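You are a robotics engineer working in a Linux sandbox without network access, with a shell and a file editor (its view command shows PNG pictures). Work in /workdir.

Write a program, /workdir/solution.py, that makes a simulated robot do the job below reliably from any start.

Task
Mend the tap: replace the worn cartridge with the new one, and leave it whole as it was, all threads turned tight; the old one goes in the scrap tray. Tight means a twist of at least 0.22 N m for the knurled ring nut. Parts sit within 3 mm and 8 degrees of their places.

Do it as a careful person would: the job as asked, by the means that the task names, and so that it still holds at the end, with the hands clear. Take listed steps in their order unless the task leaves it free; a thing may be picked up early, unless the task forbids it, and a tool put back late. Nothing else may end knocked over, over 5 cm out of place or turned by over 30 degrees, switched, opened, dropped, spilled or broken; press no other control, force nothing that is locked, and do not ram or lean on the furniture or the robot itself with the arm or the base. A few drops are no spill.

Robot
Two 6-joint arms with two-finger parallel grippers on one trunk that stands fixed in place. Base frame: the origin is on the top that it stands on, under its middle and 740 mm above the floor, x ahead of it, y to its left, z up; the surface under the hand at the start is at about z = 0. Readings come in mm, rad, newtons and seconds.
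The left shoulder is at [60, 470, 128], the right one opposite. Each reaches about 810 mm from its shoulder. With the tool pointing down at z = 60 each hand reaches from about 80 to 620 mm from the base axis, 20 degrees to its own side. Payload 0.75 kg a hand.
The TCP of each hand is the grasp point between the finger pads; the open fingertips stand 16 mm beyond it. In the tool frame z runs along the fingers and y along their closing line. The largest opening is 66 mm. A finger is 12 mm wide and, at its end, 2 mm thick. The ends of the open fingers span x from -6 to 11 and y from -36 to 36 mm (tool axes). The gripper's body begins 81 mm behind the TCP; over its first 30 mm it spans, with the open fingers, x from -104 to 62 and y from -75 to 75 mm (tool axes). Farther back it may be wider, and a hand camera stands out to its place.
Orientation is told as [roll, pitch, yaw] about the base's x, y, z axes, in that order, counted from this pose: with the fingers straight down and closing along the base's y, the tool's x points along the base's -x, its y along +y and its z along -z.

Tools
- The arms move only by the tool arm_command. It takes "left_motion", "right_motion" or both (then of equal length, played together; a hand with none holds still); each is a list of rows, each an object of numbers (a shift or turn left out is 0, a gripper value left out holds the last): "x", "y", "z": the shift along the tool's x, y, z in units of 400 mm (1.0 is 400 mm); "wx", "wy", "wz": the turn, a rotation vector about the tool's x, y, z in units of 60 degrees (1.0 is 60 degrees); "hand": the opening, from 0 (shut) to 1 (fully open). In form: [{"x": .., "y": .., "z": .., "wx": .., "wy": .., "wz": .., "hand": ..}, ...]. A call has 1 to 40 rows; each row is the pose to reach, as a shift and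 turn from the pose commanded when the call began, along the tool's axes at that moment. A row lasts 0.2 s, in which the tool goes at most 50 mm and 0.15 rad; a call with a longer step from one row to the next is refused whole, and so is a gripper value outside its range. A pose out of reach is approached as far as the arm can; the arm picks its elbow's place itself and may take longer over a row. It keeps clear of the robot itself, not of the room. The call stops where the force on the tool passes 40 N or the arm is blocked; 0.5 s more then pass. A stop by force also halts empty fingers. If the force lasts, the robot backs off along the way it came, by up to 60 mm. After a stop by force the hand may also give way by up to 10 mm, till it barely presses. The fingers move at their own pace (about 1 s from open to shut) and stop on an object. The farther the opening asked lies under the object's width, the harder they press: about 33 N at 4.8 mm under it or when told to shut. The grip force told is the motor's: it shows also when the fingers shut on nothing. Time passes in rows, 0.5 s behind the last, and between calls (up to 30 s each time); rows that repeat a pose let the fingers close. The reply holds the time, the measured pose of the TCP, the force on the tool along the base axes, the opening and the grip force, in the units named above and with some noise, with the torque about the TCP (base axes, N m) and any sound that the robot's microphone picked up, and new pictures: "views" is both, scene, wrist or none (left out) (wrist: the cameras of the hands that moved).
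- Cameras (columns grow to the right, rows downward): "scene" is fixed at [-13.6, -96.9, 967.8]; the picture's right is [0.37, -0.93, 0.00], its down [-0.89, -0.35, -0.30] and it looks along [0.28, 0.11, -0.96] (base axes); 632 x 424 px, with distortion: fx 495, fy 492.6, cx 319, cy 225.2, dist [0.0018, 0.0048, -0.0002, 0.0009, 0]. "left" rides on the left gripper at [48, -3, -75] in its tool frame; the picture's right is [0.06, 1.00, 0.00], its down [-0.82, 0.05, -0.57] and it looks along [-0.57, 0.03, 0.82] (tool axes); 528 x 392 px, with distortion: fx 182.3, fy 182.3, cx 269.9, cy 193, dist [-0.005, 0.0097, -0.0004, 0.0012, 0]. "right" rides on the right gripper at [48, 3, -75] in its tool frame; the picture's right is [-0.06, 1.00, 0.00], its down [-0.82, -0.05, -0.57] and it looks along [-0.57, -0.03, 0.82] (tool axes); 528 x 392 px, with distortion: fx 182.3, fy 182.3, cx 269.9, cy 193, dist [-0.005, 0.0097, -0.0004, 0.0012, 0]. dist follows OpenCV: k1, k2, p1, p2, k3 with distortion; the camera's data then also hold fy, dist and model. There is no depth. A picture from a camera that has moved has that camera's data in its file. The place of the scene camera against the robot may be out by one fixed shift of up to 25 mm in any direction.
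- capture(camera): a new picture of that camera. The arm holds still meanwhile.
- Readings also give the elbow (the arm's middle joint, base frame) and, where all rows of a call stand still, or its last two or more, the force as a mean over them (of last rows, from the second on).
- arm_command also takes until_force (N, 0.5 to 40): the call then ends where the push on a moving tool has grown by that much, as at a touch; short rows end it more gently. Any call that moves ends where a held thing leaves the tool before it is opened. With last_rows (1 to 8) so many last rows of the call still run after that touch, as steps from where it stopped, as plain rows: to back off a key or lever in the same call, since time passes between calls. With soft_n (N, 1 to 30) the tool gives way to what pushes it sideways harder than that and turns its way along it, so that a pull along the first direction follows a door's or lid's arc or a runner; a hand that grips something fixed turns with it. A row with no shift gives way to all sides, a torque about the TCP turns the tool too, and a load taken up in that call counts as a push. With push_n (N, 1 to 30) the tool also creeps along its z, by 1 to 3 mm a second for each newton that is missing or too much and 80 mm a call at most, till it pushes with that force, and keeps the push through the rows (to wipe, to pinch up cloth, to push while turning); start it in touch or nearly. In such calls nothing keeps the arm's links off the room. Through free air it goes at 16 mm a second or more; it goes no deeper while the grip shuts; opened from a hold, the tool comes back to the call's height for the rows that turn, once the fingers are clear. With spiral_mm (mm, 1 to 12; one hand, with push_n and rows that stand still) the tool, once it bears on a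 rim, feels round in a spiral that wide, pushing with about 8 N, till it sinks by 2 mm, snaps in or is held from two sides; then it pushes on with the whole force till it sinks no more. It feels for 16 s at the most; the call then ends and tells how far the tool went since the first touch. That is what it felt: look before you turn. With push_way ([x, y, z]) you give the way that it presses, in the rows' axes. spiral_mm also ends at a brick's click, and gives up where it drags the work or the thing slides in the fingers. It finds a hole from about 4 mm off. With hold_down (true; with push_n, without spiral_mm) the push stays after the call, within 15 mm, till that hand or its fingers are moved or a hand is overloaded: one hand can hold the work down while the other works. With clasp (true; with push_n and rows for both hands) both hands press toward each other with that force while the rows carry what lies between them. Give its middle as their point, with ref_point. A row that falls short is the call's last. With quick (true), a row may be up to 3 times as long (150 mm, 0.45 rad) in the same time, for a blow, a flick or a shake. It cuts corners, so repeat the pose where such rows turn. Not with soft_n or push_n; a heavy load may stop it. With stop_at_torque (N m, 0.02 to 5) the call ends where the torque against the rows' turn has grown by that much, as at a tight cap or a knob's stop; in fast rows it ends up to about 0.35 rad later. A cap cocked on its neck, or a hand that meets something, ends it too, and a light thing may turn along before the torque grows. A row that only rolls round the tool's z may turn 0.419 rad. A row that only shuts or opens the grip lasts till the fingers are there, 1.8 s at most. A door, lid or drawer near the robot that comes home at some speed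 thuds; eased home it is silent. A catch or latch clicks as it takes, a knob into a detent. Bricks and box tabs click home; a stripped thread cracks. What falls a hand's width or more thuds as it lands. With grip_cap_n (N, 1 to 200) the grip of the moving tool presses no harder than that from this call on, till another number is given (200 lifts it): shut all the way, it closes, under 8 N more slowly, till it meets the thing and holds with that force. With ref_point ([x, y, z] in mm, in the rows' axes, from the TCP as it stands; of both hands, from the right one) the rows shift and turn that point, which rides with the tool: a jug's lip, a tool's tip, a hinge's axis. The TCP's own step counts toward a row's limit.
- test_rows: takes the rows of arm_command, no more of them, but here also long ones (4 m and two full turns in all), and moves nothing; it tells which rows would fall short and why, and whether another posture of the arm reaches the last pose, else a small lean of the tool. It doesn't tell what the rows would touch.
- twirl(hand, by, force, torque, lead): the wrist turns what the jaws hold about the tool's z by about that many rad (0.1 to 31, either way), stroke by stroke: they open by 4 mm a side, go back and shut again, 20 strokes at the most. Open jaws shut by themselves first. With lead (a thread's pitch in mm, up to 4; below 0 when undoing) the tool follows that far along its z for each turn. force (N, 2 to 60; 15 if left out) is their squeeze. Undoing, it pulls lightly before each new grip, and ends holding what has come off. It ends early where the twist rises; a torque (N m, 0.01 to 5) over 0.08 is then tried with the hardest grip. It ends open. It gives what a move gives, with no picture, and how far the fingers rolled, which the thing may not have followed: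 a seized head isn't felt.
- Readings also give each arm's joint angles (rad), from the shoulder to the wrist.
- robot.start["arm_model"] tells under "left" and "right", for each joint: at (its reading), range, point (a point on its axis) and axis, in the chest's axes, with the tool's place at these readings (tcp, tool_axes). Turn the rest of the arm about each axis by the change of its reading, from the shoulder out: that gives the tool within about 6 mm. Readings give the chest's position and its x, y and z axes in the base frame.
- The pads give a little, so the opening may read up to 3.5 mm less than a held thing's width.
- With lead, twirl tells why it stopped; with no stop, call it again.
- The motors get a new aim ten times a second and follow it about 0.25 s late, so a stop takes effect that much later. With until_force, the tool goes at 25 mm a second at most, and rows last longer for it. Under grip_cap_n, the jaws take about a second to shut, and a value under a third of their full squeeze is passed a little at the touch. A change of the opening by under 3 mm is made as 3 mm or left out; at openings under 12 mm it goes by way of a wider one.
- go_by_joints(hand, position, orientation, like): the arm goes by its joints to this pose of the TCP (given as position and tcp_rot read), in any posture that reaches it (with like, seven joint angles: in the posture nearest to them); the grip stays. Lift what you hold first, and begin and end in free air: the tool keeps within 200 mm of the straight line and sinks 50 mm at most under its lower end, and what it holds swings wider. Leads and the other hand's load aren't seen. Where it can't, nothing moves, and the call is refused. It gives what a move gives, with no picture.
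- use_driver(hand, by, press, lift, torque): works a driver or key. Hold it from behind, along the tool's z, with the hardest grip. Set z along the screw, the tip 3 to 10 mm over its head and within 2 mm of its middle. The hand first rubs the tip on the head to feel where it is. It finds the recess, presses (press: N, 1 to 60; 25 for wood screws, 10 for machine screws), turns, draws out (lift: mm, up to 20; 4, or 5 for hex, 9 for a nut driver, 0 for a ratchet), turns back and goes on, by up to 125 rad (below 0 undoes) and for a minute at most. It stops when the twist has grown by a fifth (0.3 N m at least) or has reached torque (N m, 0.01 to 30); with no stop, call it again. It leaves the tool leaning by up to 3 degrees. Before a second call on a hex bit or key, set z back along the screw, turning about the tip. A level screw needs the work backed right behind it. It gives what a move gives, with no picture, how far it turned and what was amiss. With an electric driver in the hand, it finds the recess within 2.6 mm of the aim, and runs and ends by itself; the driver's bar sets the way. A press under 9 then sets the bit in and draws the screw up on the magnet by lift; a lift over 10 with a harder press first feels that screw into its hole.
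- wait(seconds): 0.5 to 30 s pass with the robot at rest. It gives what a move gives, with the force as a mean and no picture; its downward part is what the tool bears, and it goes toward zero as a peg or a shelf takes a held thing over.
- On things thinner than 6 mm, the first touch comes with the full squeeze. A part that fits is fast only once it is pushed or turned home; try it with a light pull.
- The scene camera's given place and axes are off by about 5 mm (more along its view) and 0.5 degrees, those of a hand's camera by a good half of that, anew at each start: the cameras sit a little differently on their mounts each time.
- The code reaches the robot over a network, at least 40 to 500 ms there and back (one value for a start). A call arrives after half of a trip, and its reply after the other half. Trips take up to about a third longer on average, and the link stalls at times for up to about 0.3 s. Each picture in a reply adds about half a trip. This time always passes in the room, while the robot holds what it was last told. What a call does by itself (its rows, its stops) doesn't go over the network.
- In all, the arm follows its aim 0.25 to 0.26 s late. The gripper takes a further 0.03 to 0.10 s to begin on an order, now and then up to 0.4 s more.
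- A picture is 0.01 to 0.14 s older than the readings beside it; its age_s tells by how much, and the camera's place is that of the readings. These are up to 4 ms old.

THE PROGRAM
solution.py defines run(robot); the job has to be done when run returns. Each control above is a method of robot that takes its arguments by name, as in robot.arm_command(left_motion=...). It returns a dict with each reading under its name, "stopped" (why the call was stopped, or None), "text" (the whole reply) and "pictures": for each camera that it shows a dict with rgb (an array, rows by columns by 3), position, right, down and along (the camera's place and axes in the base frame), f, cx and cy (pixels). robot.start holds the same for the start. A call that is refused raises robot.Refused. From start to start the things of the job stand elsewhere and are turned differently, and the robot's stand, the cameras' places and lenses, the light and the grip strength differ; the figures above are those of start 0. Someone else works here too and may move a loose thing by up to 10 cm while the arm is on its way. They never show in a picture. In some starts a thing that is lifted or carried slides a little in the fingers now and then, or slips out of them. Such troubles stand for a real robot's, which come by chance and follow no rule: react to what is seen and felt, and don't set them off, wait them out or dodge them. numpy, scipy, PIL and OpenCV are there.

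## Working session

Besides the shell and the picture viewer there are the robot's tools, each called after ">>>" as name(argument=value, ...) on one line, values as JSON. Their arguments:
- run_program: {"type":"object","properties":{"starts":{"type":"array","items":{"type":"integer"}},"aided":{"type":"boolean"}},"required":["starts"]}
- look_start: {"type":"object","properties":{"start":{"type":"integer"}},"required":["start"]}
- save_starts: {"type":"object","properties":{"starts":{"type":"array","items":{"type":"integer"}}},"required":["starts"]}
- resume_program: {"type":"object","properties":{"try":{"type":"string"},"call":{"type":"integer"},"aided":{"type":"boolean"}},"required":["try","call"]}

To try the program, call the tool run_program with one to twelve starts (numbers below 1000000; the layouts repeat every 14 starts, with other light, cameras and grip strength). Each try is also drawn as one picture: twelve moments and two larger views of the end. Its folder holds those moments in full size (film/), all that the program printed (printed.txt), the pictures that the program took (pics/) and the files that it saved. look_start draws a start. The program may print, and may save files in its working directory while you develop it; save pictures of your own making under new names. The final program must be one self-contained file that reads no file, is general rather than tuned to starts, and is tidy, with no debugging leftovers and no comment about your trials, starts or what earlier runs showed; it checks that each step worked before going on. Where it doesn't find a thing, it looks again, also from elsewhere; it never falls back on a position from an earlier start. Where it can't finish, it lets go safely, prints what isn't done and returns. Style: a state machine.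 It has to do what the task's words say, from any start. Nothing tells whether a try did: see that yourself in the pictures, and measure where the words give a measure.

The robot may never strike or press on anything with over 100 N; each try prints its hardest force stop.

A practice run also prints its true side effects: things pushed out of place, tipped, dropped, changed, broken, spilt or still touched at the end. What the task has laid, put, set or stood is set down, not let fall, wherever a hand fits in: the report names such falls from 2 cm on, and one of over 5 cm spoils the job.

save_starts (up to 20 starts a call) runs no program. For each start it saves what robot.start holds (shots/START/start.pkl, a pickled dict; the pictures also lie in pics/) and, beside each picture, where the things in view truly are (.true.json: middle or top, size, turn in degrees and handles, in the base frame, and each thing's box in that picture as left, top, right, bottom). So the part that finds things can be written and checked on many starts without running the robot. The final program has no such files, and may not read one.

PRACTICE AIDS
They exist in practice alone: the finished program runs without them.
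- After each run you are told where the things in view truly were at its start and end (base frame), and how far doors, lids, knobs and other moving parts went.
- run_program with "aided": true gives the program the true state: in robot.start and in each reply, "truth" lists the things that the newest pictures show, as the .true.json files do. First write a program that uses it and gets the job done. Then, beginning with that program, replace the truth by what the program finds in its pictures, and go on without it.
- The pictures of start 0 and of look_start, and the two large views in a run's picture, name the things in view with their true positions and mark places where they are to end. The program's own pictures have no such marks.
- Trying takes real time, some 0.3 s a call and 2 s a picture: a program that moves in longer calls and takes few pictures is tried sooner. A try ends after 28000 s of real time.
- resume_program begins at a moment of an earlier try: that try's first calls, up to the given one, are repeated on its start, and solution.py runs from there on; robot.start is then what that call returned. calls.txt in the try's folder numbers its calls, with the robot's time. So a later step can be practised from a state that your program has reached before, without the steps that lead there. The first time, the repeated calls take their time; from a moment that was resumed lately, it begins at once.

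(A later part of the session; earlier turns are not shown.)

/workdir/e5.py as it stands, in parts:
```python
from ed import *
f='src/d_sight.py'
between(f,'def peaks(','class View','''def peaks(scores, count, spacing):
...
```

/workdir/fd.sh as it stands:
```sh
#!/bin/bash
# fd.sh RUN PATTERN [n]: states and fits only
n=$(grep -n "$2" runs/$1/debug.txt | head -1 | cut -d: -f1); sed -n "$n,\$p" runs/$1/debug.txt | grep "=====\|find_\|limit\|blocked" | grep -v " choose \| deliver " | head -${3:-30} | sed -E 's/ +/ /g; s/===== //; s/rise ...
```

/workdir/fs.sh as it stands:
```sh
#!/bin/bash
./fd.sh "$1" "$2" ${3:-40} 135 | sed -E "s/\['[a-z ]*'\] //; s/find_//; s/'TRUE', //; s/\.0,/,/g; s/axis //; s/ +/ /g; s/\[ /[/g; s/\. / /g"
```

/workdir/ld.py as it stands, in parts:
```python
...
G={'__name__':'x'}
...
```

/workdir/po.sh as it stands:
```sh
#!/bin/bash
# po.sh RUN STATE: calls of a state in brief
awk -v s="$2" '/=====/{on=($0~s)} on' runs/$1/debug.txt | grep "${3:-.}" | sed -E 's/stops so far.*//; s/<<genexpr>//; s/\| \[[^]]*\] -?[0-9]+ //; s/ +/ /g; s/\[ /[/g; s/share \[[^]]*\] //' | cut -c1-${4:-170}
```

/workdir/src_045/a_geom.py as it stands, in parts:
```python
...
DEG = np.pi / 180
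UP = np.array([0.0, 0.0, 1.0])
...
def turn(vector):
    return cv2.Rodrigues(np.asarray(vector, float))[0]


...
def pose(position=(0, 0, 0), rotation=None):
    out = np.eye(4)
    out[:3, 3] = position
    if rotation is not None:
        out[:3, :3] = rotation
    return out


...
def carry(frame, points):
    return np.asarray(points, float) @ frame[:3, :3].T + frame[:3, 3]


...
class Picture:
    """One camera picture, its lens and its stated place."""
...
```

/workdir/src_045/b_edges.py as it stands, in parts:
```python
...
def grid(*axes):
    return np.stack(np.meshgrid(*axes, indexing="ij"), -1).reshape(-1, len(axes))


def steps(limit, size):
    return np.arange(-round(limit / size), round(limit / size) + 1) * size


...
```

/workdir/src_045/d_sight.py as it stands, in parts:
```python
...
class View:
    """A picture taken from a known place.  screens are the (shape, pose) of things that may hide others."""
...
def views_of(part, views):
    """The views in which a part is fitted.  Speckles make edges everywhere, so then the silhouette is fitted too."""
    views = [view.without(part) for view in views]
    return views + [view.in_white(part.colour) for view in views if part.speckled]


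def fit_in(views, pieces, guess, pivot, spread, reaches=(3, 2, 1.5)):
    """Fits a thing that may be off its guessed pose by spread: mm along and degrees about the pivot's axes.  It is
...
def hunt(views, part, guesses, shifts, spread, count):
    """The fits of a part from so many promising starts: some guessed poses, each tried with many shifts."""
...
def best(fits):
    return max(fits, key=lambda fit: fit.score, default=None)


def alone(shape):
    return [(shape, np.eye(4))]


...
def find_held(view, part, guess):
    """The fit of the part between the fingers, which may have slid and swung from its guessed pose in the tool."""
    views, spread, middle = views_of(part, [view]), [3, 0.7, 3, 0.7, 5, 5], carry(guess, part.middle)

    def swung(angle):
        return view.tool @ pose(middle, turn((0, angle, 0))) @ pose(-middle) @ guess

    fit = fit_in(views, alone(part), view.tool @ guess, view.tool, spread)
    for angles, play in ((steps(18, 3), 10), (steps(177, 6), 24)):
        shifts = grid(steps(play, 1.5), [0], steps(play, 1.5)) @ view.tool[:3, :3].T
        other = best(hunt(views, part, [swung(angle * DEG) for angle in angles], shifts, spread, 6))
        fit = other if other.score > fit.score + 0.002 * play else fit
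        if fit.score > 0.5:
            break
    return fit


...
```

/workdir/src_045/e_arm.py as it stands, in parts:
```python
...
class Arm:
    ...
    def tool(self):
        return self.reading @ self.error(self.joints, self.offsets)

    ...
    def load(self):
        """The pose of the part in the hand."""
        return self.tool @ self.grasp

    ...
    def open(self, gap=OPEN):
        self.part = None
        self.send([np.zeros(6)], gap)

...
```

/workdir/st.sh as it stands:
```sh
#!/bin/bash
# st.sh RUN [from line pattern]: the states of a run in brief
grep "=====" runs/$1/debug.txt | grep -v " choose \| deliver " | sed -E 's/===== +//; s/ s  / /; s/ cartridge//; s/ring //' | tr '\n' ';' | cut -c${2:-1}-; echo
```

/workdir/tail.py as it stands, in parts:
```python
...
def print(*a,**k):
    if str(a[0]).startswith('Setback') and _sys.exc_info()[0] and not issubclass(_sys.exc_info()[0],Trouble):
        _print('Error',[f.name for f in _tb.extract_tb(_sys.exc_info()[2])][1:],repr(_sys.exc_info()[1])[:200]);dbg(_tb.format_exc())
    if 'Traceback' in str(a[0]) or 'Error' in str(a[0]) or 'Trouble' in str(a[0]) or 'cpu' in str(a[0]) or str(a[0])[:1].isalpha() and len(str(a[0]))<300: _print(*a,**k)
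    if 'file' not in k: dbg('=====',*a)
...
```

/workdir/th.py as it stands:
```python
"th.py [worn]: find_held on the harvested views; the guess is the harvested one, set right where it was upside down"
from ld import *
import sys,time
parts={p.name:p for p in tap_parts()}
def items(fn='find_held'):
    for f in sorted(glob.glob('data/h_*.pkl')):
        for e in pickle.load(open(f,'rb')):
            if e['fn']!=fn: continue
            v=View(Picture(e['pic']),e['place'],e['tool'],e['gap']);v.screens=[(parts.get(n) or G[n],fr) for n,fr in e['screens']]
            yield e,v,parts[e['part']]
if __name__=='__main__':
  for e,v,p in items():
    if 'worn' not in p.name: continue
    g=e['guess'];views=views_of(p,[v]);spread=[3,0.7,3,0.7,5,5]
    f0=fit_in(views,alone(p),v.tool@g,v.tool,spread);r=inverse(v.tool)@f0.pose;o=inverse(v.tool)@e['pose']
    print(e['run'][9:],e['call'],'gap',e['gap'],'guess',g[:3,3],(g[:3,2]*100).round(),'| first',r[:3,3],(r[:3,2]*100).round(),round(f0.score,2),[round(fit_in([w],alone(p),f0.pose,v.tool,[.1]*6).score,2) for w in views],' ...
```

```bash
cd /workdir && cat > th2.py <<'E'
"th2.py: first / near / wide scores of find_held, with the tilt of each against the true one"
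from th import *
from multiprocessing import Pool
IT=[(e,) for f in sorted(glob.glob('data/h_*.pkl')) for e in pickle.load(open(f,'rb')) if e['fn']=='find_held']
def one(k):
    e=IT[k][0];v=View(Picture(e['pic']),e['place'],e['tool'],e['gap']);v.screens=[(parts.get(n) or G[n],fr) for n,fr in e['screens']];part=parts[e['part']]
    guess=e['guess'];views,spread,middle=views_of(part,[v]),[3,0.7,3,0.7,5,5],carry(guess,part.middle)
    sw=lambda a: v.tool@pose(middle,turn((0,a,0)))@pose(-middle)@guess
    fits=[fit_in(views,alone(part),v.tool@guess,v.tool,spread)]
    for angles,play in ((steps(18,3),10),(steps(177,6),24)):
        shifts=grid(steps(play,1.5),[0],steps(play,1.5))@v.tool[:3,:3].T
        fits.append(best(hunt(views,part,[sw(a*DEG) for a in angles],shifts,spread,6)))
        if max(f.score for f in fits)>0.6: break
    t=e['truth'];tr=np.array(t[0]) if t else None
    out=[]
    for f in fits:
        c=carry(f.pose,part.height/2*UP)
        out.append(f"{f.score:.2f} n{len(f.edges):3d} tilt{np.arccos(f.pose[2,2])/DEG:4.0f} dz{c[2]-tr[2] if t else 0:4.0f}")
    return len(fits),f"{e['run'][9:]:4s}{e['call']:4d} {part.name[:6]:6s} true tilt {t and t[1]} | "+' | '.join(out)
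with Pool(8) as P:
    r=P.map(one,range(len(IT)))
print(len(r))
for n,s in r:
    if n>2: print(s)
E
nproc; OMP_NUM_THREADS=1 timeout 550 python3 th2.py
```

```text
2
245
107  118 worn c true tilt 2 | 0.43 n113 tilt   3 dz  -0 | 0.49 n112 tilt   5 dz   0 | 0.59 n 55 tilt 178 dz -30
107  144 worn c true tilt 0 | 0.45 n113 tilt   1 dz   0 | 0.58 n113 tilt   2 dz   0 | 0.59 n 59 tilt 174 dz -27
107  383 lever  true tilt 0 | 0.54 n128 tilt   0 dz  -0 | 0.52 n128 tilt   0 dz  -0 | 0.14 n 24 tilt 102 dz   7
107  386 lever  true tilt 0 | 0.54 n128 tilt   1 dz   1 | 0.55 n129 tilt   1 dz   0 | 0.26 n 51 tilt 108 dz -18
107  387 lever  true tilt 0 | 0.50 n128 tilt   1 dz  -0 | 0.51 n128 tilt   1 dz  -0 | 0.23 n 48 tilt 107 dz -15
121   34 lever  true tilt 1 | 0.59 n135 tilt   1 dz  -1 | 0.59 n135 tilt   2 dz  -1 | 0.28 n 49 tilt 110 dz -11
121  156 worn c true tilt 90 | 0.36 n111 tilt  88 dz  -1 | 0.39 n104 tilt  79 dz   2 | 0.46 n 54 tilt 127 dz  -1
121  158 worn c true tilt 117 | 0.44 n 54 tilt 101 dz  12 | 0.44 n 54 tilt 101 dz  12 | 0.44 n 54 tilt 101 dz  12
121  181 worn c true tilt 90 | 0.48 n 87 tilt  95 dz   0 | 0.48 n 86 tilt  95 dz   0 | 0.48 n 86 tilt  95 dz   0
121  184 worn c true tilt 85 | 0.54 n 86 tilt  89 dz   2 | 0.54 n 87 tilt  89 dz   2 | 0.54 n 87 tilt  89 dz   2
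121  263 ring n true tilt 0 | 0.59 n 82 tilt   1 dz   1 | 0.59 n 80 tilt   1 dz   1 | 0.59 n 80 tilt   1 dz   1
123   38 lever  true tilt 2 | 0.19 n132 tilt   1 dz   5 | 0.59 n133 tilt   2 dz   1 | 0.59 n133 tilt   2 dz   1
123  121 worn c true tilt 2 | 0.53 n111 tilt   2 dz  -1 | 0.54 n110 tilt   2 dz  -0 | 0.63 n 56 tilt 176 dz -28
126  120 worn c true tilt 2 | 0.48 n113 tilt   3 dz  -1 | 0.52 n114 tilt   4 dz  -1 | 0.60 n 55 tilt 178 dz -30
126  135 worn c true tilt 0 | 0.57 n113 tilt   1 dz   0 | 0.57 n113 tilt   1 dz   0 | 0.60 n 57 tilt 174 dz -27
128  129 worn c true tilt 3 | 0.50 n109 tilt   4 dz  -0 | 0.55 n107 tilt   5 dz  -1 | 0.52 n 58 tilt 167 dz -26
133  125 worn c true tilt 5 | 0.57 n108 tilt   4 dz  -0 | 0.56 n108 tilt   4 dz  -0 | 0.59 n 48 tilt 177 dz -25
133  188 ring n true tilt 0 | 0.48 n 77 tilt   1 dz   0 | 0.54 n 80 tilt   2 dz  -0 | 0.48 n 78 tilt   1 dz   0
134   72 lever  true tilt 34 | 0.11 n105 tilt  31 dz   1 | 0.06 n 70 tilt  28 dz   4 | 0.02 n 70 tilt  30 dz   5
134  185 worn c true tilt 1 | 0.53 n111 tilt   2 dz  -0 | 0.53 n112 tilt   3 dz  -0 | 0.52 n 54 tilt 174 dz -28
134  205 worn c true tilt 0 | 0.53 n113 tilt   2 dz  -0 | 0.57 n113 tilt   3 dz  -0 | 0.63 n 58 tilt 174 dz -29
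134  298 ring n true tilt 1 | 0.53 n 84 tilt   2 dz   0 | 0.54 n 82 tilt   3 dz   0 | 0.54 n 82 tilt   3 dz   0
135  131 worn c true tilt 1 | 0.54 n109 tilt   2 dz  -1 | 0.52 n109 tilt   2 dz  -1 | 0.59 n 49 tilt 179 dz -30
135  147 worn c true tilt 0 | 0.46 n111 tilt   1 dz  -2 | 0.56 n110 tilt   3 dz  -0 | 0.63 n 55 tilt 179 dz -32
138  116 worn c true tilt 2 | 0.59 n111 tilt   3 dz  -1 | 0.58 n111 tilt   4 dz  -0 | 0.60 n 55 tilt 172 dz -28
138  132 worn c true tilt 0 | 0.50 n113 tilt   0 dz  -0 | 0.58 n112 tilt   2 dz   0 | 0.59 n 54 tilt 179 dz -30
139   37 lever  true tilt 2 | 0.38 n135 tilt   2 dz  -1 | 0.59 n135 tilt   2 dz  -0 | 0.59 n135 tilt   2 dz  -0
139  131 worn c true tilt 5 | 0.60 n110 tilt   4 dz   1 | 0.59 n110 tilt   4 dz   1 | 0.66 n 51 tilt 178 dz -25
140  122 worn c true tilt 2 | 0.53 n113 tilt   3 dz  -0 | 0.53 n111 tilt   5 dz   1 | 0.50 n 56 tilt 173 dz -28
140  140 worn c true tilt 0 | 0.48 n113 tilt   1 dz  -1 | 0.49 n114 tilt   1 dz  -1 | 0.54 n 57 tilt 173 dz -28
140  162 worn c true tilt 1 | 0.49 n 40 tilt 176 dz -24 | 0.55 n 39 tilt 175 dz -23 | 0.55 n 39 tilt 175 dz -23
140  204 worn c true tilt 1 | 0.29 n 40 tilt 179 dz  -2 | 0.50 n 62 tilt 178 dz -18 | 0.67 n 63 tilt 176 dz -28
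141  116 worn c true tilt 1 | 0.54 n113 tilt   1 dz  -1 | 0.56 n113 tilt   1 dz  -1 | 0.60 n 55 tilt 179 dz -30
```

```bash
cd /workdir && python3 - <<'E'
import re
s=open('src/d_sight.py').read()
old='''    """The fit of the part between the fingers, which may have slid and swung from its guessed pose in the tool."""
'''
new='''    """The fit of the part between the fingers, which may have slid and swung from its guessed pose in the tool.
    A pose counts for less if the fingers would hide more of the part in it."""
'''
assert old in s;s=s.replace(old,new)
old='''        fit = other if other.score > fit.score + 0.002 * play else fit
'''
new='''        shown = min(1, len(other.edges) / max(len(fit.edges), 1))
        fit = other if other.score * np.sqrt(shown) > fit.score + 0.002 * play else fit
'''
assert old in s;s=s.replace(old,new)
open('src/d_sight.py','w').write(s)
E
for r in 047_start135 047_start133 047_start123 047_start141; do echo "#### $r"; ./po.sh $r "put_on new" "lower_on\|press\|let_go\|held" 175; done
```

```text
#### 047_start135
 find_held ['new cartridge'] [-0.1 0.4 37.3] axis [-0. -0. -100.] 1v yaw -101.3 112 rise 0 score 0.72 ('TRUE', [215.0, 50.0, 150.0], 0)
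197 385.1 step<slide_to<lower_on<put_on l 2 [-0.4 -0.7 4.5] 0 part@tap [1.2 -1.2 109.4] [-0.2 -0. ] F [0. -1.4 3.1] Tz 0.02 gap 33.7 
198 386.0 look<look<lower_on<put_on l 1 [0. 0. 0.] 0 part@tap [1. -1.2 108.9] [-0.2 -0. ] F [0.5 -1.6 2. ] Tz 0.0 gap 33.7 
 find_held ['new cartridge'] [-0.2 0.4 37.1] axis [0. -0. -100.] 1v yaw -101.3 111 rise 0 score 0.73 ('TRUE', [213.0, 49.0, 141.0], 0)
199 387.0 step<lower_on<put_on l 1 [1.6 2.8 -1.6] 0 part@tap [0.3 -0.3 107.4] [-0.1 -0.2] F [0.8 -4.9 2.7] Tz 0.01 gap 33.7 
200 387.8 step<lower_on<put_on l 1 [0.2 0.1 5.6] 0 part@tap [0.3 0.2 103.8] [-0.4 -0.3] F [0.7 -3.7 3.3] Tz 0.01 gap 33.7 
201 388.6 step<lower_on<put_on l 1 [0.5 -0.6 4.6] 0 part@tap [-0.6 -0.1 99.1] [-0.4 -0.3] F [0.8 -3.5 2.2] Tz 0.03 gap 33.7 
202 389.3 step<lower_on<put_on l 1 [0.2 -0.6 6. ] 0 part@tap [-1.3 0.1 96.3] [-0.1 -0.4] F [-0.5 -1.2 4. ] Tz 0.0 gap 33.7 
203 390.1 step<lower_on<put_on l 1 [-2.4 -1.8 2.1] 0 part@tap [0.1 -0.9 93.2] [0. -0.3] F [-0.7 2. 1.9] Tz 0.04 gap 33.7 
204 390.9 step<lower_on<put_on l 1 [1.4 2.1 4.5] 0 part@tap [0.5 0. 92.1] [-0.1 -0.5] F [1.6 -2.8 10.1] Tz 0.03 gap 33.7 
205 391.6 step<lower_on<put_on l 1 [-0.2 -0.1 6. ] 0 part@tap [0.7 0.5 89.3] [-0.5 -0.5] F [-0.6 0.8 14.2] Tz 0.01 gap 33.7 
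206 392.4 step<lower_on<put_on l 1 [0. -0.2 6. ] 0 part@tap [0.9 0.5 87.9] [-0.8 -0.8] F [-0.9 3.3 20.6] Tz 0.02 gap 33.7 
207 393.2 step<lower_on<put_on l 1 [-2.7 1.6 2. ] 0 part@tap [1.2 0.6 87.4] [-0.5 -0.3] F [-6.4 17.3 17.3] Tz 0.07 gap 33.7 
208 394.0 step<lower_on<put_on l 1 [2.4 -1.3 9.3] 0 part@tap [3.3 0.8 83.8] [-0.7 -0.1] F [-2. 5.5 25.4] Tz -0.06 gap 33.3 
209 394.7 step<lower_on<put_on l 1 [0.1 -0.2 7.3] 0 part@tap [3.9 0.9 79.9] [-1.1 -0.1] F [-2.1 5.5 26. ] Tz -0.1 gap 33.3 
210 395.5 step<lower_on<put_on l 1 [-4.2 -0.3 -2.1] 0 part@tap [3.5 0.5 78.9] [-0.1 0. ] F [-7. 20.9 22.6] Tz -0.02 gap 33.3 
211 396.8 press<put_on l 4 [2.1 -1.1 7.7] 0 part@tap [3.5 0.5 78.5] [0. -0.] F [-5.5 17. 30.1] Tz -0.14 gap 33.7 
212 398.2 press<put_on l 4 [-6.4 3.4 -27.1] 0 part@tap [3.5 0.4 78.5] [0. -0.] F [-5.7 14.7 8.7] Tz -0.11 gap 33.7 
213 399.2 open<let_go<put_on l 1 [0. 0. 0.] 0 tcp@tap [6.4 1.3 112.1] [0.3 -0.1] F [-2.8 8.6 0.2] Tz -0.05 gap 51.3 
214 400.6 go<let_go<put_on l 4 [1.3 1.2 -63.8] 0 tcp@tap [7.5 1.7 165.2] [0.4 0. ] F [0.8 -0.9 -5.4] Tz 0.02 gap 51.3 
215 401.5 open<let_go<put_on l 1 [0. 0. 0.] 0 tcp@tap [8.6 2. 168.9] [1.3 0.4] F [2. -5.1 -1. ] Tz -0.06 gap 66.0 
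 find_held ['new cartridge'] [0.5 0.6 36.2] axis [-1. -1. -100.] 1v yaw 179.5 111 rise 0 score 0.74 ('TRUE', [213.0, 47.0, 152.0], 1)
271 488.6 step<slide_to<lower_on<put_on l 2 [-0.7 -2.9 6.6] 0 part@tap [0. 0. 111.1] [-0.2 -0.1] F [1.6 -2.8 3. ] Tz -0.02 gap 33.7 
272 489.3 look<look<lower_on<put_on l 1 [0. 0. 0.] 0 part@tap [0. -0.1 110.8] [-0.2 -0.1] F [1.4 -1.5 2.6] Tz 0.0 gap 33.7 
 find_held ['new cartridge'] [0.5 0.7 35. ] axis [1. -2. -100.] 1v yaw 173.9 112 rise 0 score 0.8 ('TRUE', [214.0, 50.0, 142.0], 1)
273 490.3 step<lower_on<put_on l 1 [-2.2 2.4 -1.6] 0 part@tap [-0.2 -0.2 110.5] [-0.2 0. ] F [-2.2 9.3 -3.4] Tz -0.02 gap 33.7 
274 491.1 step<lower_on<put_on l 1 [2. -0.3 6.7] 0 part@tap [0.3 0.4 106.9] [-0.1 -0.1] F [-0.1 2.4 0.3] Tz -0.04 gap 33.7 
275 491.9 step<lower_on<put_on l 1 [-0.2 -0.6 2.7] 0 part@tap [0.1 0.4 105.1] [-0.2 -0.1] F [0.1 -1. 3.4] Tz 0.01 gap 33.7 
276 492.6 step<lower_on<put_on l 1 [0.1 -0.4 2.8] 0 part@tap [-0.6 -0. 102.2] [-0.1 0. ] F [0. -1.2 2.9] Tz -0.04 gap 33.7 
277 493.4 step<lower_on<put_on l 1 [-0.5 -0.1 3.2] 0 part@tap [0.2 0.4 99.9] [-0.2 -0.1] F [1.1 0.2 3.6] Tz -0.02 gap 33.7 
278 494.2 step<lower_on<put_on l 1 [-0.1 -0.4 2.7] 0 part@tap [0.4 0.5 96.8] [-0.2 -0.1] F [0.8 -1.3 2.7] Tz -0.05 gap 33.7 
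279 495.0 step<lower_on<put_on l 1 [0.3 -0.5 0.5] 0 part@tap [-0.5 -0.3 94.4] [0. -0.] F [1.4 -3. 3.2] Tz 0.02 gap 33.7 
280 495.9 step<lower_on<put_on l 1 [-0.3 0.9 6.3] 0 part@tap [-0.2 0.1 93.5] [-0.2 -0.1] F [0.1 -1.3 11.2] Tz 0.0 gap 33.7 
281 496.6 step<lower_on<put_on l 1 [-0. -0.4 3.1] 0 part@tap [0.4 0.7 91.9] [-0.4 -0.2] F [2.5 -1.5 12.6] Tz 0.0 gap 33.7 
282 497.4 step<lower_on<put_on l 1 [-0.2 0.1 6. ] 0 part@tap [0.5 1.2 89.4] [-0.8 -0.4] F [0. 0.7 17.2] Tz -0.03 gap 33.7 
283 498.1 step<lower_on<put_on l 1 [0.1 0. 6. ] 0 part@tap [0.7 1.3 89.1] [-1.1 -0.5] F [-0.9 5.4 22.8] Tz 0.03 gap 33.3 
284 499.0 step<lower_on<put_on l 1 [-2.7 2. 2. ] 0 part@tap [2.8 1.3 85.7] [-0.6 -0.3] F [-4.6 13.4 17.9] Tz -0.04 gap 33.3 
285 499.8 step<lower_on<put_on l 1 [1.9 -0.9 9.6] 0 part@tap [3. 1.4 84.5] [-0.7 -0.1] F [-0.9 5.5 31.6] Tz -0.01 gap 33.3 
286 500.5 step<lower_on<put_on l 1 [0. -0. 6.] 0 part@tap [3.9 1.4 81.6] [-1.1 -0.2] F [-2.6 6.5 32.7] Tz -0.02 gap 33.3 
287 501.4 step<lower_on<put_on l 1 [-3.6 -0. -0.4] 0 part@tap [3.8 1.4 81.4] [-0.8 -0.2] F [-8.7 24.1 27.5] Tz -0.04 gap 33.3 
288 502.3 step<lower_on<put_on l 1 [2.4 -1.1 7.5] 0 part@tap [4.7 1.2 78.2] [-0.8 -0.4] F [-3.3 9.1 34. ] Tz -0.05 gap 33.7 
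289 503.6 press<put_on l 4 [-7.5 3.8 -32.5] 0 part@tap [4.8 1.1 78.1] [-0.8 -0.4] F [-4.6 14. 4. ] Tz -0.11 gap 33.3 
290 504.6 open<let_go<put_on l 1 [0. 0. 0.] 0 tcp@tap [8. 1.8 113.3] [0.9 -0.1] F [-3.2 8.2 -0.4] Tz 0.03 gap 51.3 
291 506.0 go<let_go<put_on l 4 [-0.8 2.3 -69.2] 0 tcp@tap [10.2 2.3 170.6] [1.4 0. ] F [-0.5 -0.7 -3.5] Tz 0.01 gap 51.3 
292 506.9 open<let_go<put_on l 1 [0. 0. 0.] 0 tcp@tap [10.6 1.9 172.1] [1.7 -0.1] F [1. -4. -3.1] Tz 0.0 gap 66.0 
 find_held ['new cartridge'] [0.9 0.3 34.3] axis [4. -0. -100.] 1v yaw 178.5 106 rise 0 score 0.76 ('TRUE', [213.0, 49.0, 147.0], 1)
325 586.6 step<slide_to<lower_on<put_on l 2 [-1. -1.6 4.7] 0 part@tap [0.2 0.8 109.5] [-0.1 -0.1] F [1.4 -2.3 3.4] Tz 0.02 gap 33.3 
326 587.3 look<look<lower_on<put_on l 1 [0. 0. 0.] 0 part@tap [0. 0.8 109.3] [0. -0.2] F [0.9 -1.2 3.4] Tz -0.01 gap 33.3 
 find_held ['new cartridge'] [0.9 0.3 34.2] axis [4. -0. -100.] 1v yaw 178.4 106 rise 0 score 0.77 ('TRUE', [215.0, 49.0, 140.0], 0)
327 588.3 step<lower_on<put_on l 1 [0.7 -0.9 -3.9] 0 part@tap [0.4 0. 109.1] [0.1 -0.1] F [1.7 -3.3 2.2] Tz -0.04 gap 33.3 
328 589.1 step<lower_on<put_on l 1 [0.4 0.3 3.3] 0 part@tap [-0.2 -0.4 106.5] [0.1 -0. ] F [2.5 -5.5 2.4] Tz 0.01 gap 33.3 
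329 589.9 step<lower_on<put_on l 1 [-0.2 1.2 8.3] 0 part@tap [-0.3 0.3 100.8] [0.2 -0. ] F [-1.4 3.6 0.2] Tz -0.01 gap 33.3 
330 590.7 step<lower_on<put_on l 1 [-0.4 -1.4 5.6] 0 part@tap [-0.8 0.2 96.6] [0.3 -0.1] F [0.6 -1.1 2.9] Tz -0.05 gap 33.3 
331 591.5 step<lower_on<put_on l 1 [-0.6 -0.9 4.6] 0 part@tap [-0.6 -0.3 93. ] [0.2 -0.3] F [2. -3.1 8.1] Tz 0.0 gap 33.3 
332 592.2 step<lower_on<put_on l 1 [0.3 0.1 5.1] 0 part@tap [0.3 0.1 90.6] [-0.1 -0.4] F [1.3 -4.7 11.2] Tz 0.02 gap 33.3 
333 593.0 step<lower_on<put_on l 1 [-0.2 -0.1 7.4] 0 part@tap [0.5 0.8 88.6] [-0.3 -0.5] F [0.5 -0.3 17.3] Tz -0.03 gap 33.3 
334 593.7 step<lower_on<put_on l 1 [-0.2 -0.1 6. ] 0 part@tap [0.8 0.8 87.4] [-0.7 -0.7] F [-0.5 2.8 22.6] Tz 0.05 gap 33.3 
335 594.5 step<lower_on<put_on l 1 [-2.2 2.6 2. ] 0 part@tap [0.5 0.6 85.9] [-0.5 -0.2] F [-5.9 17. 18.2] Tz 0.0 gap 33.3 
336 595.5 step<lower_on<put_on l 2 [2. -1.2 10.1] 0 part@tap [1.3 0.6 79.9] [-0.2 0.1] F [-1.8 7.2 25.8] Tz 0.04 gap 33.7 
337 596.2 step<lower_on<put_on l 1 [-0.1 -0.2 6.1] 0 part@tap [1.4 0.8 77.5] [-0.4 0. ] F [-1.7 3.2 34.2] Tz -0.01 gap 33.7 
338 597.6 press<put_on l 4 [-6.2 3.9 -32.4] 0 part@tap [1.5 0.6 77.5] [-0.4 0.1] F [-3.3 8.9 -0.7] Tz 0.03 gap 33.7 
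339 598.6 open<let_go<put_on l 1 [0. 0. 0.] 0 tcp@tap [6.7 3.4 112.2] [-0.5 0.4] F [0. -1.2 -0.8] Tz 0.0 gap 51.3 
340 600.0 go<let_go<put_on l 4 [-0.7 0.3 -69.3] 0 tcp@tap [9.7 0.5 173.9] [0.4 0.8] F [0.4 -0.8 -4.4] Tz 0.02 gap 51.3 
341 600.9 open<let_go<put_on l 1 [0. 0. 0.] 0 tcp@tap [9.8 -0.2 174.8] [0.6 0.6] F [1.5 -2.9 -3.3] Tz -0.01 gap 66.0 
 find_held ['new cartridge'] [0.9 0.2 35. ] axis [3. -0. -100.] 1v yaw -176.3 107 rise 0 score 0.75 ('TRUE', [215.0, 50.0, 148.0], 1)
390 696.6 look<look<lower_on<put_on l 1 [0. 0. 0.] 0 part@tap [-1. -0.6 110.5] [0.3 -0. ] F [-0.7 -0.8 3.9] Tz 0.02 gap 33.3 
 find_held ['new cartridge'] [1.1 0.3 34.2] axis [3. -0. -100.] 1v yaw -176.4 106 rise 0 score 0.75 ('TRUE', [214.0, 51.0, 142.0], 1)
391 697.5 step<lower_on<put_on l 1 [-4.7 2.1 -0.9] 0 part@tap [-0.4 -0.2 107.8] [0.5 -0.1] F [-3.7 9. -1.5] Tz 0.01 gap 33.3 
392 698.3 step<lower_on<put_on l 1 [1.6 -1. 7.8] 0 part@tap [2.2 1.3 104.9] [0.2 -0.2] F [-0.8 -2.1 3.7] Tz 0.0 gap 33.3 
393 699.1 step<lower_on<put_on l 1 [1.2 -2.4 -5.3] 0 part@tap [-0.6 0.3 97.4] [0.5 -0. ] F [4.5 -12. 0.3] Tz -0.01 gap 33.3 
394 700.1 step<lower_on<put_on l 2 [-0.6 -0.9 14.7] 0 part@tap [-0.4 -0.2 93.6] [0.5 -0.1] F [1.5 -2.1 3.2] Tz -0.01 gap 33.3 
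395 700.8 step<lower_on<put_on l 1 [0.1 -0.1 4.6] 0 part@tap [-0.4 -0.2 93.6] [0.5 -0.1] F [1.9 -3.2 12.6] Tz 0.0 gap 33.3 
396 701.6 step<lower_on<put_on l 1 [-0.4 0.2 2.5] 0 part@tap [-0.1 0. 92.6] [0.2 -0.1] F [0. -0.4 12. ] Tz 0.01 gap 33.3 
397 702.5 step<lower_on<put_on l 1 [-0. -0.2 3. ] 0 part@tap [0.3 0.4 90.2] [0.1 -0.2] F [0.2 1.6 11.4] Tz -0.02 gap 33.3 
398 703.3 step<lower_on<put_on l 1 [-0.5 0. 6.5] 0 part@tap [0.1 0.8 88.8] [-0.1 -0.3] F [0.3 0.5 20.1] Tz -0.01 gap 33.3 
399 704.1 step<lower_on<put_on l 1 [-0.2 -0.1 6. ] 0 part@tap [0.4 0.9 86.4] [-0.6 -0.5] F [0.2 1.4 22.7] Tz -0.05 gap 33.3 
400 704.8 step<lower_on<put_on l 1 [-0. -0.2 6.7] 0 part@tap [0.4 0.9 82. ] [-0.8 -0.7] F [-1.5 5.7 23.9] Tz 0.07 gap 33.3 
401 705.6 step<lower_on<put_on l 1 [-2. 2.9 0.3] 0 part@tap [0.4 1. 78.7] [-0.4 0. ] F [-6.3 15.8 18.8] Tz 0.01 gap 33.3 
402 707.0 press<put_on l 4 [1.9 -1.1 7.7] 0 part@tap [0.4 0.9 78.6] [-0.3 0.2] F [-6.9 19.1 24.3] Tz -0.02 gap 33.3 
403 708.3 press<put_on l 4 [1.8 -1. 7.8] 0 part@tap [0.3 1. 78.5] [-0. 0.1] F [-5. 13.9 31.4] Tz -0.05 gap 33.3 
404 709.7 press<put_on l 4 [-6.2 3.6 -30.8] 0 part@tap [0.3 0.9 78.4] [0.1 0.1] F [-6.1 18.2 5.2] Tz -0.07 gap 33.3 
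405 710.6 open<let_go<put_on l 1 [0. 0. 0.] 0 tcp@tap [7.2 3.5 110.2] [-1. 0.2] F [-0.3 1.2 1.8] Tz -0.03 gap 51.3 
406 712.0 go<let_go<put_on l 4 [1. -0. -66.9] 0 tcp@tap [7.5 2.6 165.6] [-1.1 -0.1] F [-0.1 -1.2 -5.2] Tz 0.01 gap 51.3 
407 713.0 open<let_go<put_on l 1 [0. 0. 0.] 0 tcp@tap [7.5 2.1 167.4] [-1.1 -0.2] F [1. -0.4 -4.3] Tz 0.05 gap 66.0 
#### 047_start133
 find_held ['new cartridge'] [0.8 -0.4 36.3] axis [0. 0. -100.] 1v yaw -135.1 112 rise 0 score 0.74 ('TRUE', [216.0, -51.0, 143.0], 1)
144 299.9 look<look<lower_on<put_on r 1 [0. 0. 0.] 0 part@tap [0.4 1.7 111.7] [0.1 0.2] F [-1.7 -4.7 -2.9] Tz 0.02 gap 33.6 
 find_held ['new cartridge'] [0.8 -0.5 36.4] axis [0. 0. -100.] 1v yaw -135.1 112 rise 0 score 0.75 ('TRUE', [216.0, -51.0, 144.0], 1)
145 301.1 step<lower_on<put_on r 1 [-1.5 -2.7 6.7] 0 part@tap [-1. 0.5 111. ] [0.5 -0. ] F [1.6 3.8 3. ] Tz 0.04 gap 33.6 
146 302.0 step<lower_on<put_on r 1 [-1.2 -0.6 -3.9] 0 part@tap [0.3 0.2 107.6] [0.2 0. ] F [4.3 10.1 0.8] Tz -0.02 gap 33.6 
147 303.1 step<lower_on<put_on r 2 [0.9 -0.4 12.3] 0 part@tap [0.6 -0. 105.5] [0.2 0. ] F [-0.6 -1.2 1.6] Tz 0.02 gap 33.6 
148 304.0 step<lower_on<put_on r 1 [0.2 -0.2 3.1] 0 part@tap [-0.1 0.1 102.9] [0.2 0. ] F [1.6 1.8 3.5] Tz 0.02 gap 33.6 
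149 304.9 step<lower_on<put_on r 1 [-0.1 -0.2 2.7] 0 part@tap [-0.1 -0.2 100.7] [0.2 0. ] F [1. 1.3 3.7] Tz -0.03 gap 33.6 
150 305.9 step<lower_on<put_on r 1 [-0.5 1. 2.6] 0 part@tap [1.6 -1. 96.4] [0.1 0.1] F [0.9 2.9 3.7] Tz 0.02 gap 33.6 
151 306.8 step<lower_on<put_on r 1 [3. 2.5 1.2] 0 part@tap [0.3 -0.1 94. ] [0.1 0. ] F [-1.4 -3.1 1.6] Tz 0.02 gap 33.6 
152 307.7 step<lower_on<put_on r 1 [-2.5 -1.5 6.6] 0 part@tap [-0.9 0.5 91.8] [0.4 -0.1] F [1.1 4.3 9.7] Tz -0.01 gap 33.6 
153 308.6 step<lower_on<put_on r 1 [0.8 0.1 6. ] 0 part@tap [-1.1 0.5 88.5] [0.6 -0.2] F [0.8 0.5 11.5] Tz -0.01 gap 33.6 
154 309.5 step<lower_on<put_on r 1 [0.1 -0.2 6. ] 0 part@tap [-1.2 0.2 87.7] [0.8 -0.1] F [-2.2 -2.6 19.9] Tz 0.0 gap 33.6 
155 310.5 step<lower_on<put_on r 1 [0.1 -0.2 6. ] 0 part@tap [-1.9 0.3 84.8] [1.1 -0.2] F [-1.5 -4. 20.8] Tz 0.01 gap 33.6 
156 311.4 step<lower_on<put_on r 1 [3.7 -0.2 1.8] 0 part@tap [-1.9 0.2 80.5] [0.5 -0.1] F [-5.8 -15.4 14.6] Tz 0.0 gap 33.6 
157 312.3 step<lower_on<put_on r 1 [-2.3 -1.3 6.6] 0 part@tap [-1.6 0.4 77.8] [0.6 -0.3] F [-1.9 -6.3 22.7] Tz -0.07 gap 33.6 
158 313.8 press<put_on r 4 [-2.1 -1.2 7.6] 0 part@tap [-1.7 0.4 77.6] [0.6 -0.3] F [-3. -10.9 26.6] Tz -0.05 gap 33.6 
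159 315.4 press<put_on r 4 [-1.5 -0.9 6. ] 0 part@tap [-1.7 0.4 77.5] [0.6 -0.3] F [-4.9 -13.7 28.5] Tz -0.01 gap 33.6 
160 316.9 press<put_on r 4 [-0.9 -0.7 3.8] 0 part@tap [-1.6 0.6 76.7] [0.6 -0.3] F [-2.8 -9.2 33.2] Tz -0.01 gap 33.6 
161 318.4 press<put_on r 4 [8. 5.2 -36.2] 0 part@tap [-1.5 0.7 76.5] [0.6 -0.3] F [-2.2 -8.5 3.1] Tz -0.04 gap 33.6 
162 319.9 open<let_go<put_on r 1 [0. 0. 0.] 0 tcp@tap [-0.3 1. 112.9] [-0.6 0.5] F [-0.1 -0.4 -0.3] Tz 0.0 gap 51.5 
163 321.4 go<let_go<put_on r 4 [-0.5 1.1 -66.8] 0 tcp@tap [-5.7 0.2 167.6] [-1.5 0.7] F [-0.3 0.6 -4. ] Tz 0.02 gap 51.5 
164 322.6 open<let_go<put_on r 1 [0. 0. 0.] 0 tcp@tap [-5.4 0.1 169.3] [-1.6 0.9] F [1.7 4.6 -2.3] Tz -0.01 gap 65.5 
#### 047_start123
 find_held ['new cartridge'] [1.9 -0.7 37.8] axis [1. 1. -100.] 1v yaw 135.3 116 rise 0 score 0.73 ('TRUE', [216.0, -51.0, 148.0], 0)
140 290.6 look<look<lower_on<put_on r 1 [0. 0. 0.] 0 part@tap [0.2 -0.4 109.6] [-0.2 -0. ] F [1.4 1.8 2.4] Tz 0.03 gap 33.4 
 find_held ['new cartridge'] [2.2 -0.6 37.1] axis [1. 1. -100.] 1v yaw 135.3 116 rise 0 score 0.72 ('TRUE', [214.0, -50.0, 141.0], 0)
141 291.7 step<lower_on<put_on r 1 [-1.8 0.7 4.2] 0 part@tap [0.2 -0.7 106.4] [-0.3 -0.2] F [0.2 1.3 3.1] Tz 0.0 gap 33.4 
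142 292.6 step<lower_on<put_on r 1 [-0.6 0.8 4.7] 0 part@tap [-0.1 -0.6 102.3] [-0.1 -0.1] F [0.1 1.3 3.4] Tz -0.01 gap 33.4 
143 293.5 step<lower_on<put_on r 1 [-1. 0.3 4.6] 0 part@tap [1.2 -0.3 96.8] [-0.6 -0. ] F [-1.3 -2. 0.8] Tz 0.02 gap 33.4 
144 294.4 step<lower_on<put_on r 1 [1.8 0.7 3.5] 0 part@tap [1.1 0. 94. ] [-0.8 0. ] F [-3.9 -10.1 2.5] Tz 0.02 gap 33.4 
145 295.3 step<lower_on<put_on r 1 [0.7 -1.3 3.5] 0 part@tap [0.5 0. 93.7] [-0.7 0.1] F [-0.8 -2.5 7.7] Tz 0.02 gap 33.4 
146 296.2 step<lower_on<put_on r 1 [-0.3 -0.5 3.4] 0 part@tap [-1. 0.6 91.7] [-0.4 -0.1] F [0.2 -0.4 10. ] Tz 0.01 gap 33.4 
147 297.1 step<lower_on<put_on r 1 [0.5 0.6 6.2] 0 part@tap [-1.1 0.2 88.8] [-0.3 -0.1] F [-0.9 -2.1 16.2] Tz 0.02 gap 33.4 
148 298.0 step<lower_on<put_on r 1 [-0.3 0.1 6. ] 0 part@tap [-1.6 0.1 84.9] [-0.1 -0.2] F [-0.9 -3.4 17.6] Tz 0.06 gap 33.4 
149 298.9 step<lower_on<put_on r 1 [-0.3 0.1 6. ] 0 part@tap [-1.6 0.2 79.3] [0.1 -0.2] F [-1.6 -5.3 19.6] Tz 0.07 gap 33.4 
150 300.4 press<put_on r 4 [-2.6 -1.2 7.7] 0 part@tap [-1.6 0.3 79. ] [0. -0.1] F [-1.4 -5.2 28. ] Tz 0.01 gap 33.4 
151 301.9 press<put_on r 4 [-1.5 -0.7 4.7] 0 part@tap [-1.5 0.2 78.9] [0.1 -0.2] F [-2.5 -7.3 28.5] Tz 0.03 gap 33.4 
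152 303.4 press<put_on r 4 [-1.3 -0.6 3.9] 0 part@tap [-1.6 0.3 78.6] [0.2 -0.1] F [-1.9 -7.6 30.2] Tz 0.02 gap 33.4 
153 304.9 press<put_on r 4 [9.3 4.2 -32.2] 0 part@tap [-1.4 0.6 78.7] [0.1 -0.2] F [-2.3 -4.8 2.2] Tz 0.01 gap 33.4 
154 306.0 open<let_go<put_on r 1 [0. 0. 0.] 0 tcp@tap [-1. 1.8 115.8] [-1.1 0.8] F [-1.1 -4.6 -2. ] Tz 0.0 gap 51.3 
155 307.5 go<let_go<put_on r 4 [4.4 -1.4 -67.8] -1 tcp@tap [-3.2 2.4 173.1] [-1.9 0.9] F [0.2 0.8 -4.7] Tz 0.01 gap 51.3 
156 308.6 open<let_go<put_on r 1 [0. 0. 0.] 0 tcp@tap [-3.4 1.5 174.5] [-2.2 0.9] F [2.1 3.1 -3.1] Tz -0.02 gap 66.1 
#### 047_start141
 find_held ['new cartridge'] [1.9 0.2 39.1] axis [-0. 0. -100.] 1v yaw 46.9 113 rise 0 score 0.72 ('TRUE', [163.0, 100.0, 152.0], 0)
156 289.9 look<look<lower_on<put_on l 1 [0. 0. 0.] 0 part@tap [-1. -0.7 110.3] [0.1 0.3] F [-0.2 0.1 2.8] Tz -0.01 gap 33.3 
 find_held ['new cartridge'] [2. 0. 38.4] axis [0. 0. -100.] 1v yaw 46.7 113 rise 0 score 0.72 ('TRUE', [164.0, 101.0, 141.0], 0)
157 290.9 step<lower_on<put_on l 1 [-0.8 1.1 3.3] 0 part@tap [0. -0.1 106.6] [-0.2 0.4] F [0.2 0.6 3.4] Tz -0.01 gap 33.3 
158 291.7 step<lower_on<put_on l 1 [0.4 0.2 4.1] 0 part@tap [-0.1 0.2 101.9] [-0.2 0.3] F [0.3 -0.4 2.5] Tz 0.01 gap 33.3 
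159 292.4 step<lower_on<put_on l 1 [0.2 -1.1 4.7] 0 part@tap [-0.4 0. 97.2] [-0.2 0.3] F [-0.9 -0.3 2.4] Tz -0.02 gap 33.3 
160 293.2 step<lower_on<put_on l 1 [0.3 -0.3 4.7] 0 part@tap [-0.6 0.2 93.1] [-0.4 0.4] F [0.1 -0.3 2.9] Tz -0.01 gap 33.3 
161 293.9 step<lower_on<put_on l 1 [0.5 -0.5 4.7] 0 part@tap [-0.6 0.2 93. ] [-0.4 0.4] F [1. -1.7 13.3] Tz 0.0 gap 33.3 
162 294.7 step<lower_on<put_on l 1 [-0.5 -0. 2.5] 0 part@tap [-0.1 0.3 91.7] [-0.6 0.3] F [1.8 -0.3 12.8] Tz 0.0 gap 33.3 
163 295.5 step<lower_on<put_on l 1 [0.5 0.3 6.5] 0 part@tap [0.8 0.4 88.2] [-0.9 0.3] F [0.9 1.7 20.6] Tz -0.06 gap 33.3 
164 296.2 step<lower_on<put_on l 1 [-2.3 0.7 4.1] 0 part@tap [0.9 0.8 86.8] [-0.5 -0.1] F [-3.8 13.8 20. ] Tz 0.03 gap 33.3 
165 297.0 step<lower_on<put_on l 1 [2. -0.2 7.6] 0 part@tap [1.4 0.9 83.5] [-0.8 -0.3] F [-1.4 7.3 25.3] Tz -0.01 gap 33.3 
166 297.8 step<lower_on<put_on l 1 [0.3 0.3 5.5] 0 part@tap [1.3 1. 78.4] [-0.9 -0.4] F [-1.1 7.8 29.2] Tz 0.03 gap 33.3 
167 299.1 press<put_on l 4 [1.1 -0.3 2.6] 0 part@tap [1.3 1. 78.3] [-0.9 -0.4] F [-2.9 10.5 30.2] Tz -0.02 gap 33.3 
168 300.5 press<put_on l 4 [-9.5 2.3 -24.2] 0 part@tap [1.4 1.1 78.4] [-1. -0.4] F [-2.5 7.2 6.7] Tz 0.04 gap 33.3 
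169 301.8 open<let_go<put_on l 1 [0. 0. 0.] 0 tcp@tap [6.9 1.5 116.7] [2.1 1. ] F [-1.1 2.3 0.3] Tz -0.03 gap 51.4 
170 303.2 go<let_go<put_on l 4 [-4.3 -3.6 -65. ] 1 tcp@tap [7. -1.2 174. ] [2.7 1. ] F [-0.3 -0.9 -4.1] Tz 0.0 gap 51.4 
171 304.2 open<let_go<put_on l 1 [0. 0. 0.] 0 tcp@tap [7.4 -1.4 175.1] [2.9 0.7] F [-0.1 -2.2 -4.2] Tz 0.01 gap 65.9 
```

```bash
cd /workdir && ./st.sh 047_start135; ./fs.sh 047_start135 "check_seat new" 2>/dev/null | head -0; grep -n "on_tap \['new\|sits" runs/047_start135/debug.txt | sed -E "s/share \[[^]]*\]//; s/ +/ /g" | cut -c1-190; grep -n "FIRM_PUSH\|^TWIST\|LEAST_TWIST =" src/*.py | head
```

```text
0 survey ;43 take_stock ;55 take_off lever;62 lift_off lever;66 park lever;80 take_off shroud;88 lift_off shroud;97 park shroud;111 unscrew nut;172 lift_off nut;177 park nut;192 take_off worn;Setback: the fingers did not close on the worn;205 doubt worn;205 recover worn;208 take_off worn;257 lift_off worn;261 park worn;274 fetch worn;290 scrap worn;305 check_tray worn;306 fetch new;342 park new;Setback: the left arm stopped in row 2 (left hand): the force on the tool passed its limit at 48 N (the readings are from after the stop); the commanded pose is now the measured one;344 recover new;346 park new;Setback: the left arm fell short of its goal;364 recover new;367 fetch new;378 put_on new;402 check_seat new;it sits 3.5 mm over its seat;423 push_home new;Setback: the left arm stopped in row 3 (left hand): the held thing left the tool; the commanded pose is now the measured one;449 recover new;452 check_seat new;it sits 9.4 mm over its seat;454 push_home new;472 check_seat new;it sits 6.0 mm over its seat;474 take_off new;480 lift_off new;484 put_on new;507 check_seat new;it sits 4.8 mm over its seat;528 take_off new;579 lift_off new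;582 put_on new;601 check_seat new;it sits 3.3 mm over its seat;603 take_off new;609 lift_off new;Setback: the left arm stopped in row 3 (left hand): the force on the tool passed its limit at 40 N (the readings are from after the stop); the commanded pose is now the measured one;617 recover new;620 check_seat new;it sits 8.0 mm over its seat;639 take_off new;688 lift_off new;692 put_on new;713 check_seat new;it sits 0.5 mm over its seat;715 fetch nut;726 put_on nut;762 tighten nut;the nut took a twist of 0.45 N m;853 fetch shroud;863 put_on shroud;891 check_seat shroud;it sits -0.7 mm over its seat and has snapped in;893 fetch lever;903 put_on lever;926 check_seat lever;it sits 0.1 mm over its seat;929 push_home lever;943 check_seat lever;it sits -0.3 mm over its seat and has snapped in;The tap is mended.;cpu 125;

323: find_on_tap ['new cartridge'] [217.6 51.5 84.6] axis [ -0. -1. 100.] 1v yaw -86.6 117 rise 5.94 score 0.41 ('TRUE', [215.0, 47.0, 113.0], 7)
337: find_on_tap ['new cartridge'] [217.9 52.5 82.3] axis [ -0. -12. 99.] 4v yaw -89.5 115 rise 3.5 score 0.69 ('TRUE', [215.0, 47.0, 113.0], 7)
338:===== it sits 3.5 mm over its seat
343: find_on_tap ['new cartridge'] [218. 51.3 93.8] axis [ -1. -1. 100.] 1v yaw -93.8 123 rise 14.74 score 0.56 ('TRUE', [215.0, 47.0, 113.0], 7)
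362: find_on_tap ['new cartridge'] [217.9 51.1 88.3] axis [ -0. -1. 100.] 1v yaw -88.4 118 rise 9.37 score 0.52 ('TRUE', [215.0, 48.0, 111.0], 6)
363:===== it sits 9.4 mm over its seat
368: find_on_tap ['new cartridge'] [217.9 51.5 88.4] axis [ 0. -1. 100.] 1v yaw -82.5 119 rise 9.64 score 0.59 ('TRUE', [215.0, 48.0, 111.0], 6)
386: find_on_tap ['new cartridge'] [217.5 51.6 84.7] axis [ -1. -1. 100.] 1v yaw -84.3 116 rise 5.98 score 0.62 ('TRUE', [215.0, 48.0, 110.0], 5)
387:===== it sits 6.0 mm over its seat
392: find_on_tap ['new cartridge'] [217.3 51.8 81.1] axis [ -0. -0. 100.] 1v yaw -90.0 114 rise 2.33 score 0.6 ('TRUE', [215.0, 48.0, 110.0], 5)
437: find_on_tap ['new cartridge'] [217.7 51.6 87.3] axis [ -0. -0. 100.] 1v yaw -96.7 119 rise 8.52 score 0.49 ('TRUE', [215.0, 46.0, 115.0], 9)
451: find_on_tap ['new cartridge'] [218. 52.6 83.8] axis [ -1. -15. 99.] 4v yaw -89.8 116 rise 4.81 score 0.69 ('TRUE', [215.0, 46.0, 115.0], 9)
452:===== it sits 4.8 mm over its seat
457: find_on_tap ['new cartridge'] [218.1 51.2 87.3] axis [ -0. -1. 100.] 1v yaw -85.9 120 rise 8.44 score 0.44 ('TRUE', [215.0, 46.0, 115.0], 9)
471: find_on_tap ['new cartridge'] [218.2 52.7 84.3] axis [ -0. -15. 99.] 4v yaw -88.8 118 rise 5.22 score 0.67 ('TRUE', [215.0, 46.0, 115.0], 9)
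512: find_on_tap ['new cartridge'] [218. 51.5 82. ] axis [ 0. -1. 100.] 1v yaw -89.0 115 rise 3.29 score 0.7 ('TRUE', [215.0, 48.0, 110.0], 3)
513:===== it sits 3.3 mm over its seat
518: find_on_tap ['new cartridge'] [217.8 51.4 81.6] axis [ 0. -1. 100.] 1v yaw -91.4 115 rise 2.59 score 0.66 ('TRUE', [215.0, 48.0, 110.0], 3)
551: find_on_tap ['new cartridge'] [217.3 51.5 87. ] axis [ -0. -0. 100.] 4v yaw -96.1 121 rise 7.97 score 0.65 ('TRUE', [214.0, 50.0, 118.0], 1)
552:===== it sits 8.0 mm over its seat
567: find_on_tap ['new cartridge'] [217.4 51.7 87.1] axis [ -0. -1. 100.] 4v yaw -94.7 122 rise 8.11 score 0.68 ('TRUE', [214.0, 50.0, 118.0], 1)
610: find_on_tap ['new cartridge'] [217.9 51.8 79.9] axis [ 0. 0. 100.] 1v yaw -90.2 114 rise 1.1 score 0.71 ('TRUE', [215.0, 49.0, 109.0], 1)
612: find_on_tap ['new cartridge'] [218. 51.6 79.6] axis [ -0. -0. 100.] 1v yaw -89.1 114 rise 0.51 score 0.69 ('TRUE', [215.0, 49.0, 109.0], 1)
613:===== it sits 0.5 mm over its seat
746:===== it sits -0.7 mm over its seat and has snapped in
792:===== it sits 0.1 mm over its seat
816:===== it sits -0.3 mm over its seat and has snapped in
src/a_geom.py:22:FIRM_PUSH = 30      # N, for the push fits
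src/a_geom.py:24:TWIST = 0.42        # N m, read at the wrist: what makes the nut tight, the joint's friction and a margin
src/a_geom.py:25:LEAST_TWIST = 0.34  # N m, enough where the fingers slide before that
src/g_job.py:522:            arm.press(FIRM_PUSH, -bench.tap[:3, 2], self.on_tap()[2] - part.seat + 4)
src/g_job.py:558:        arm.press(FIRM_PUSH + 1.5 * self.pushes[part], -bench.tap[:3, 2], 15 + fit.rise)
```

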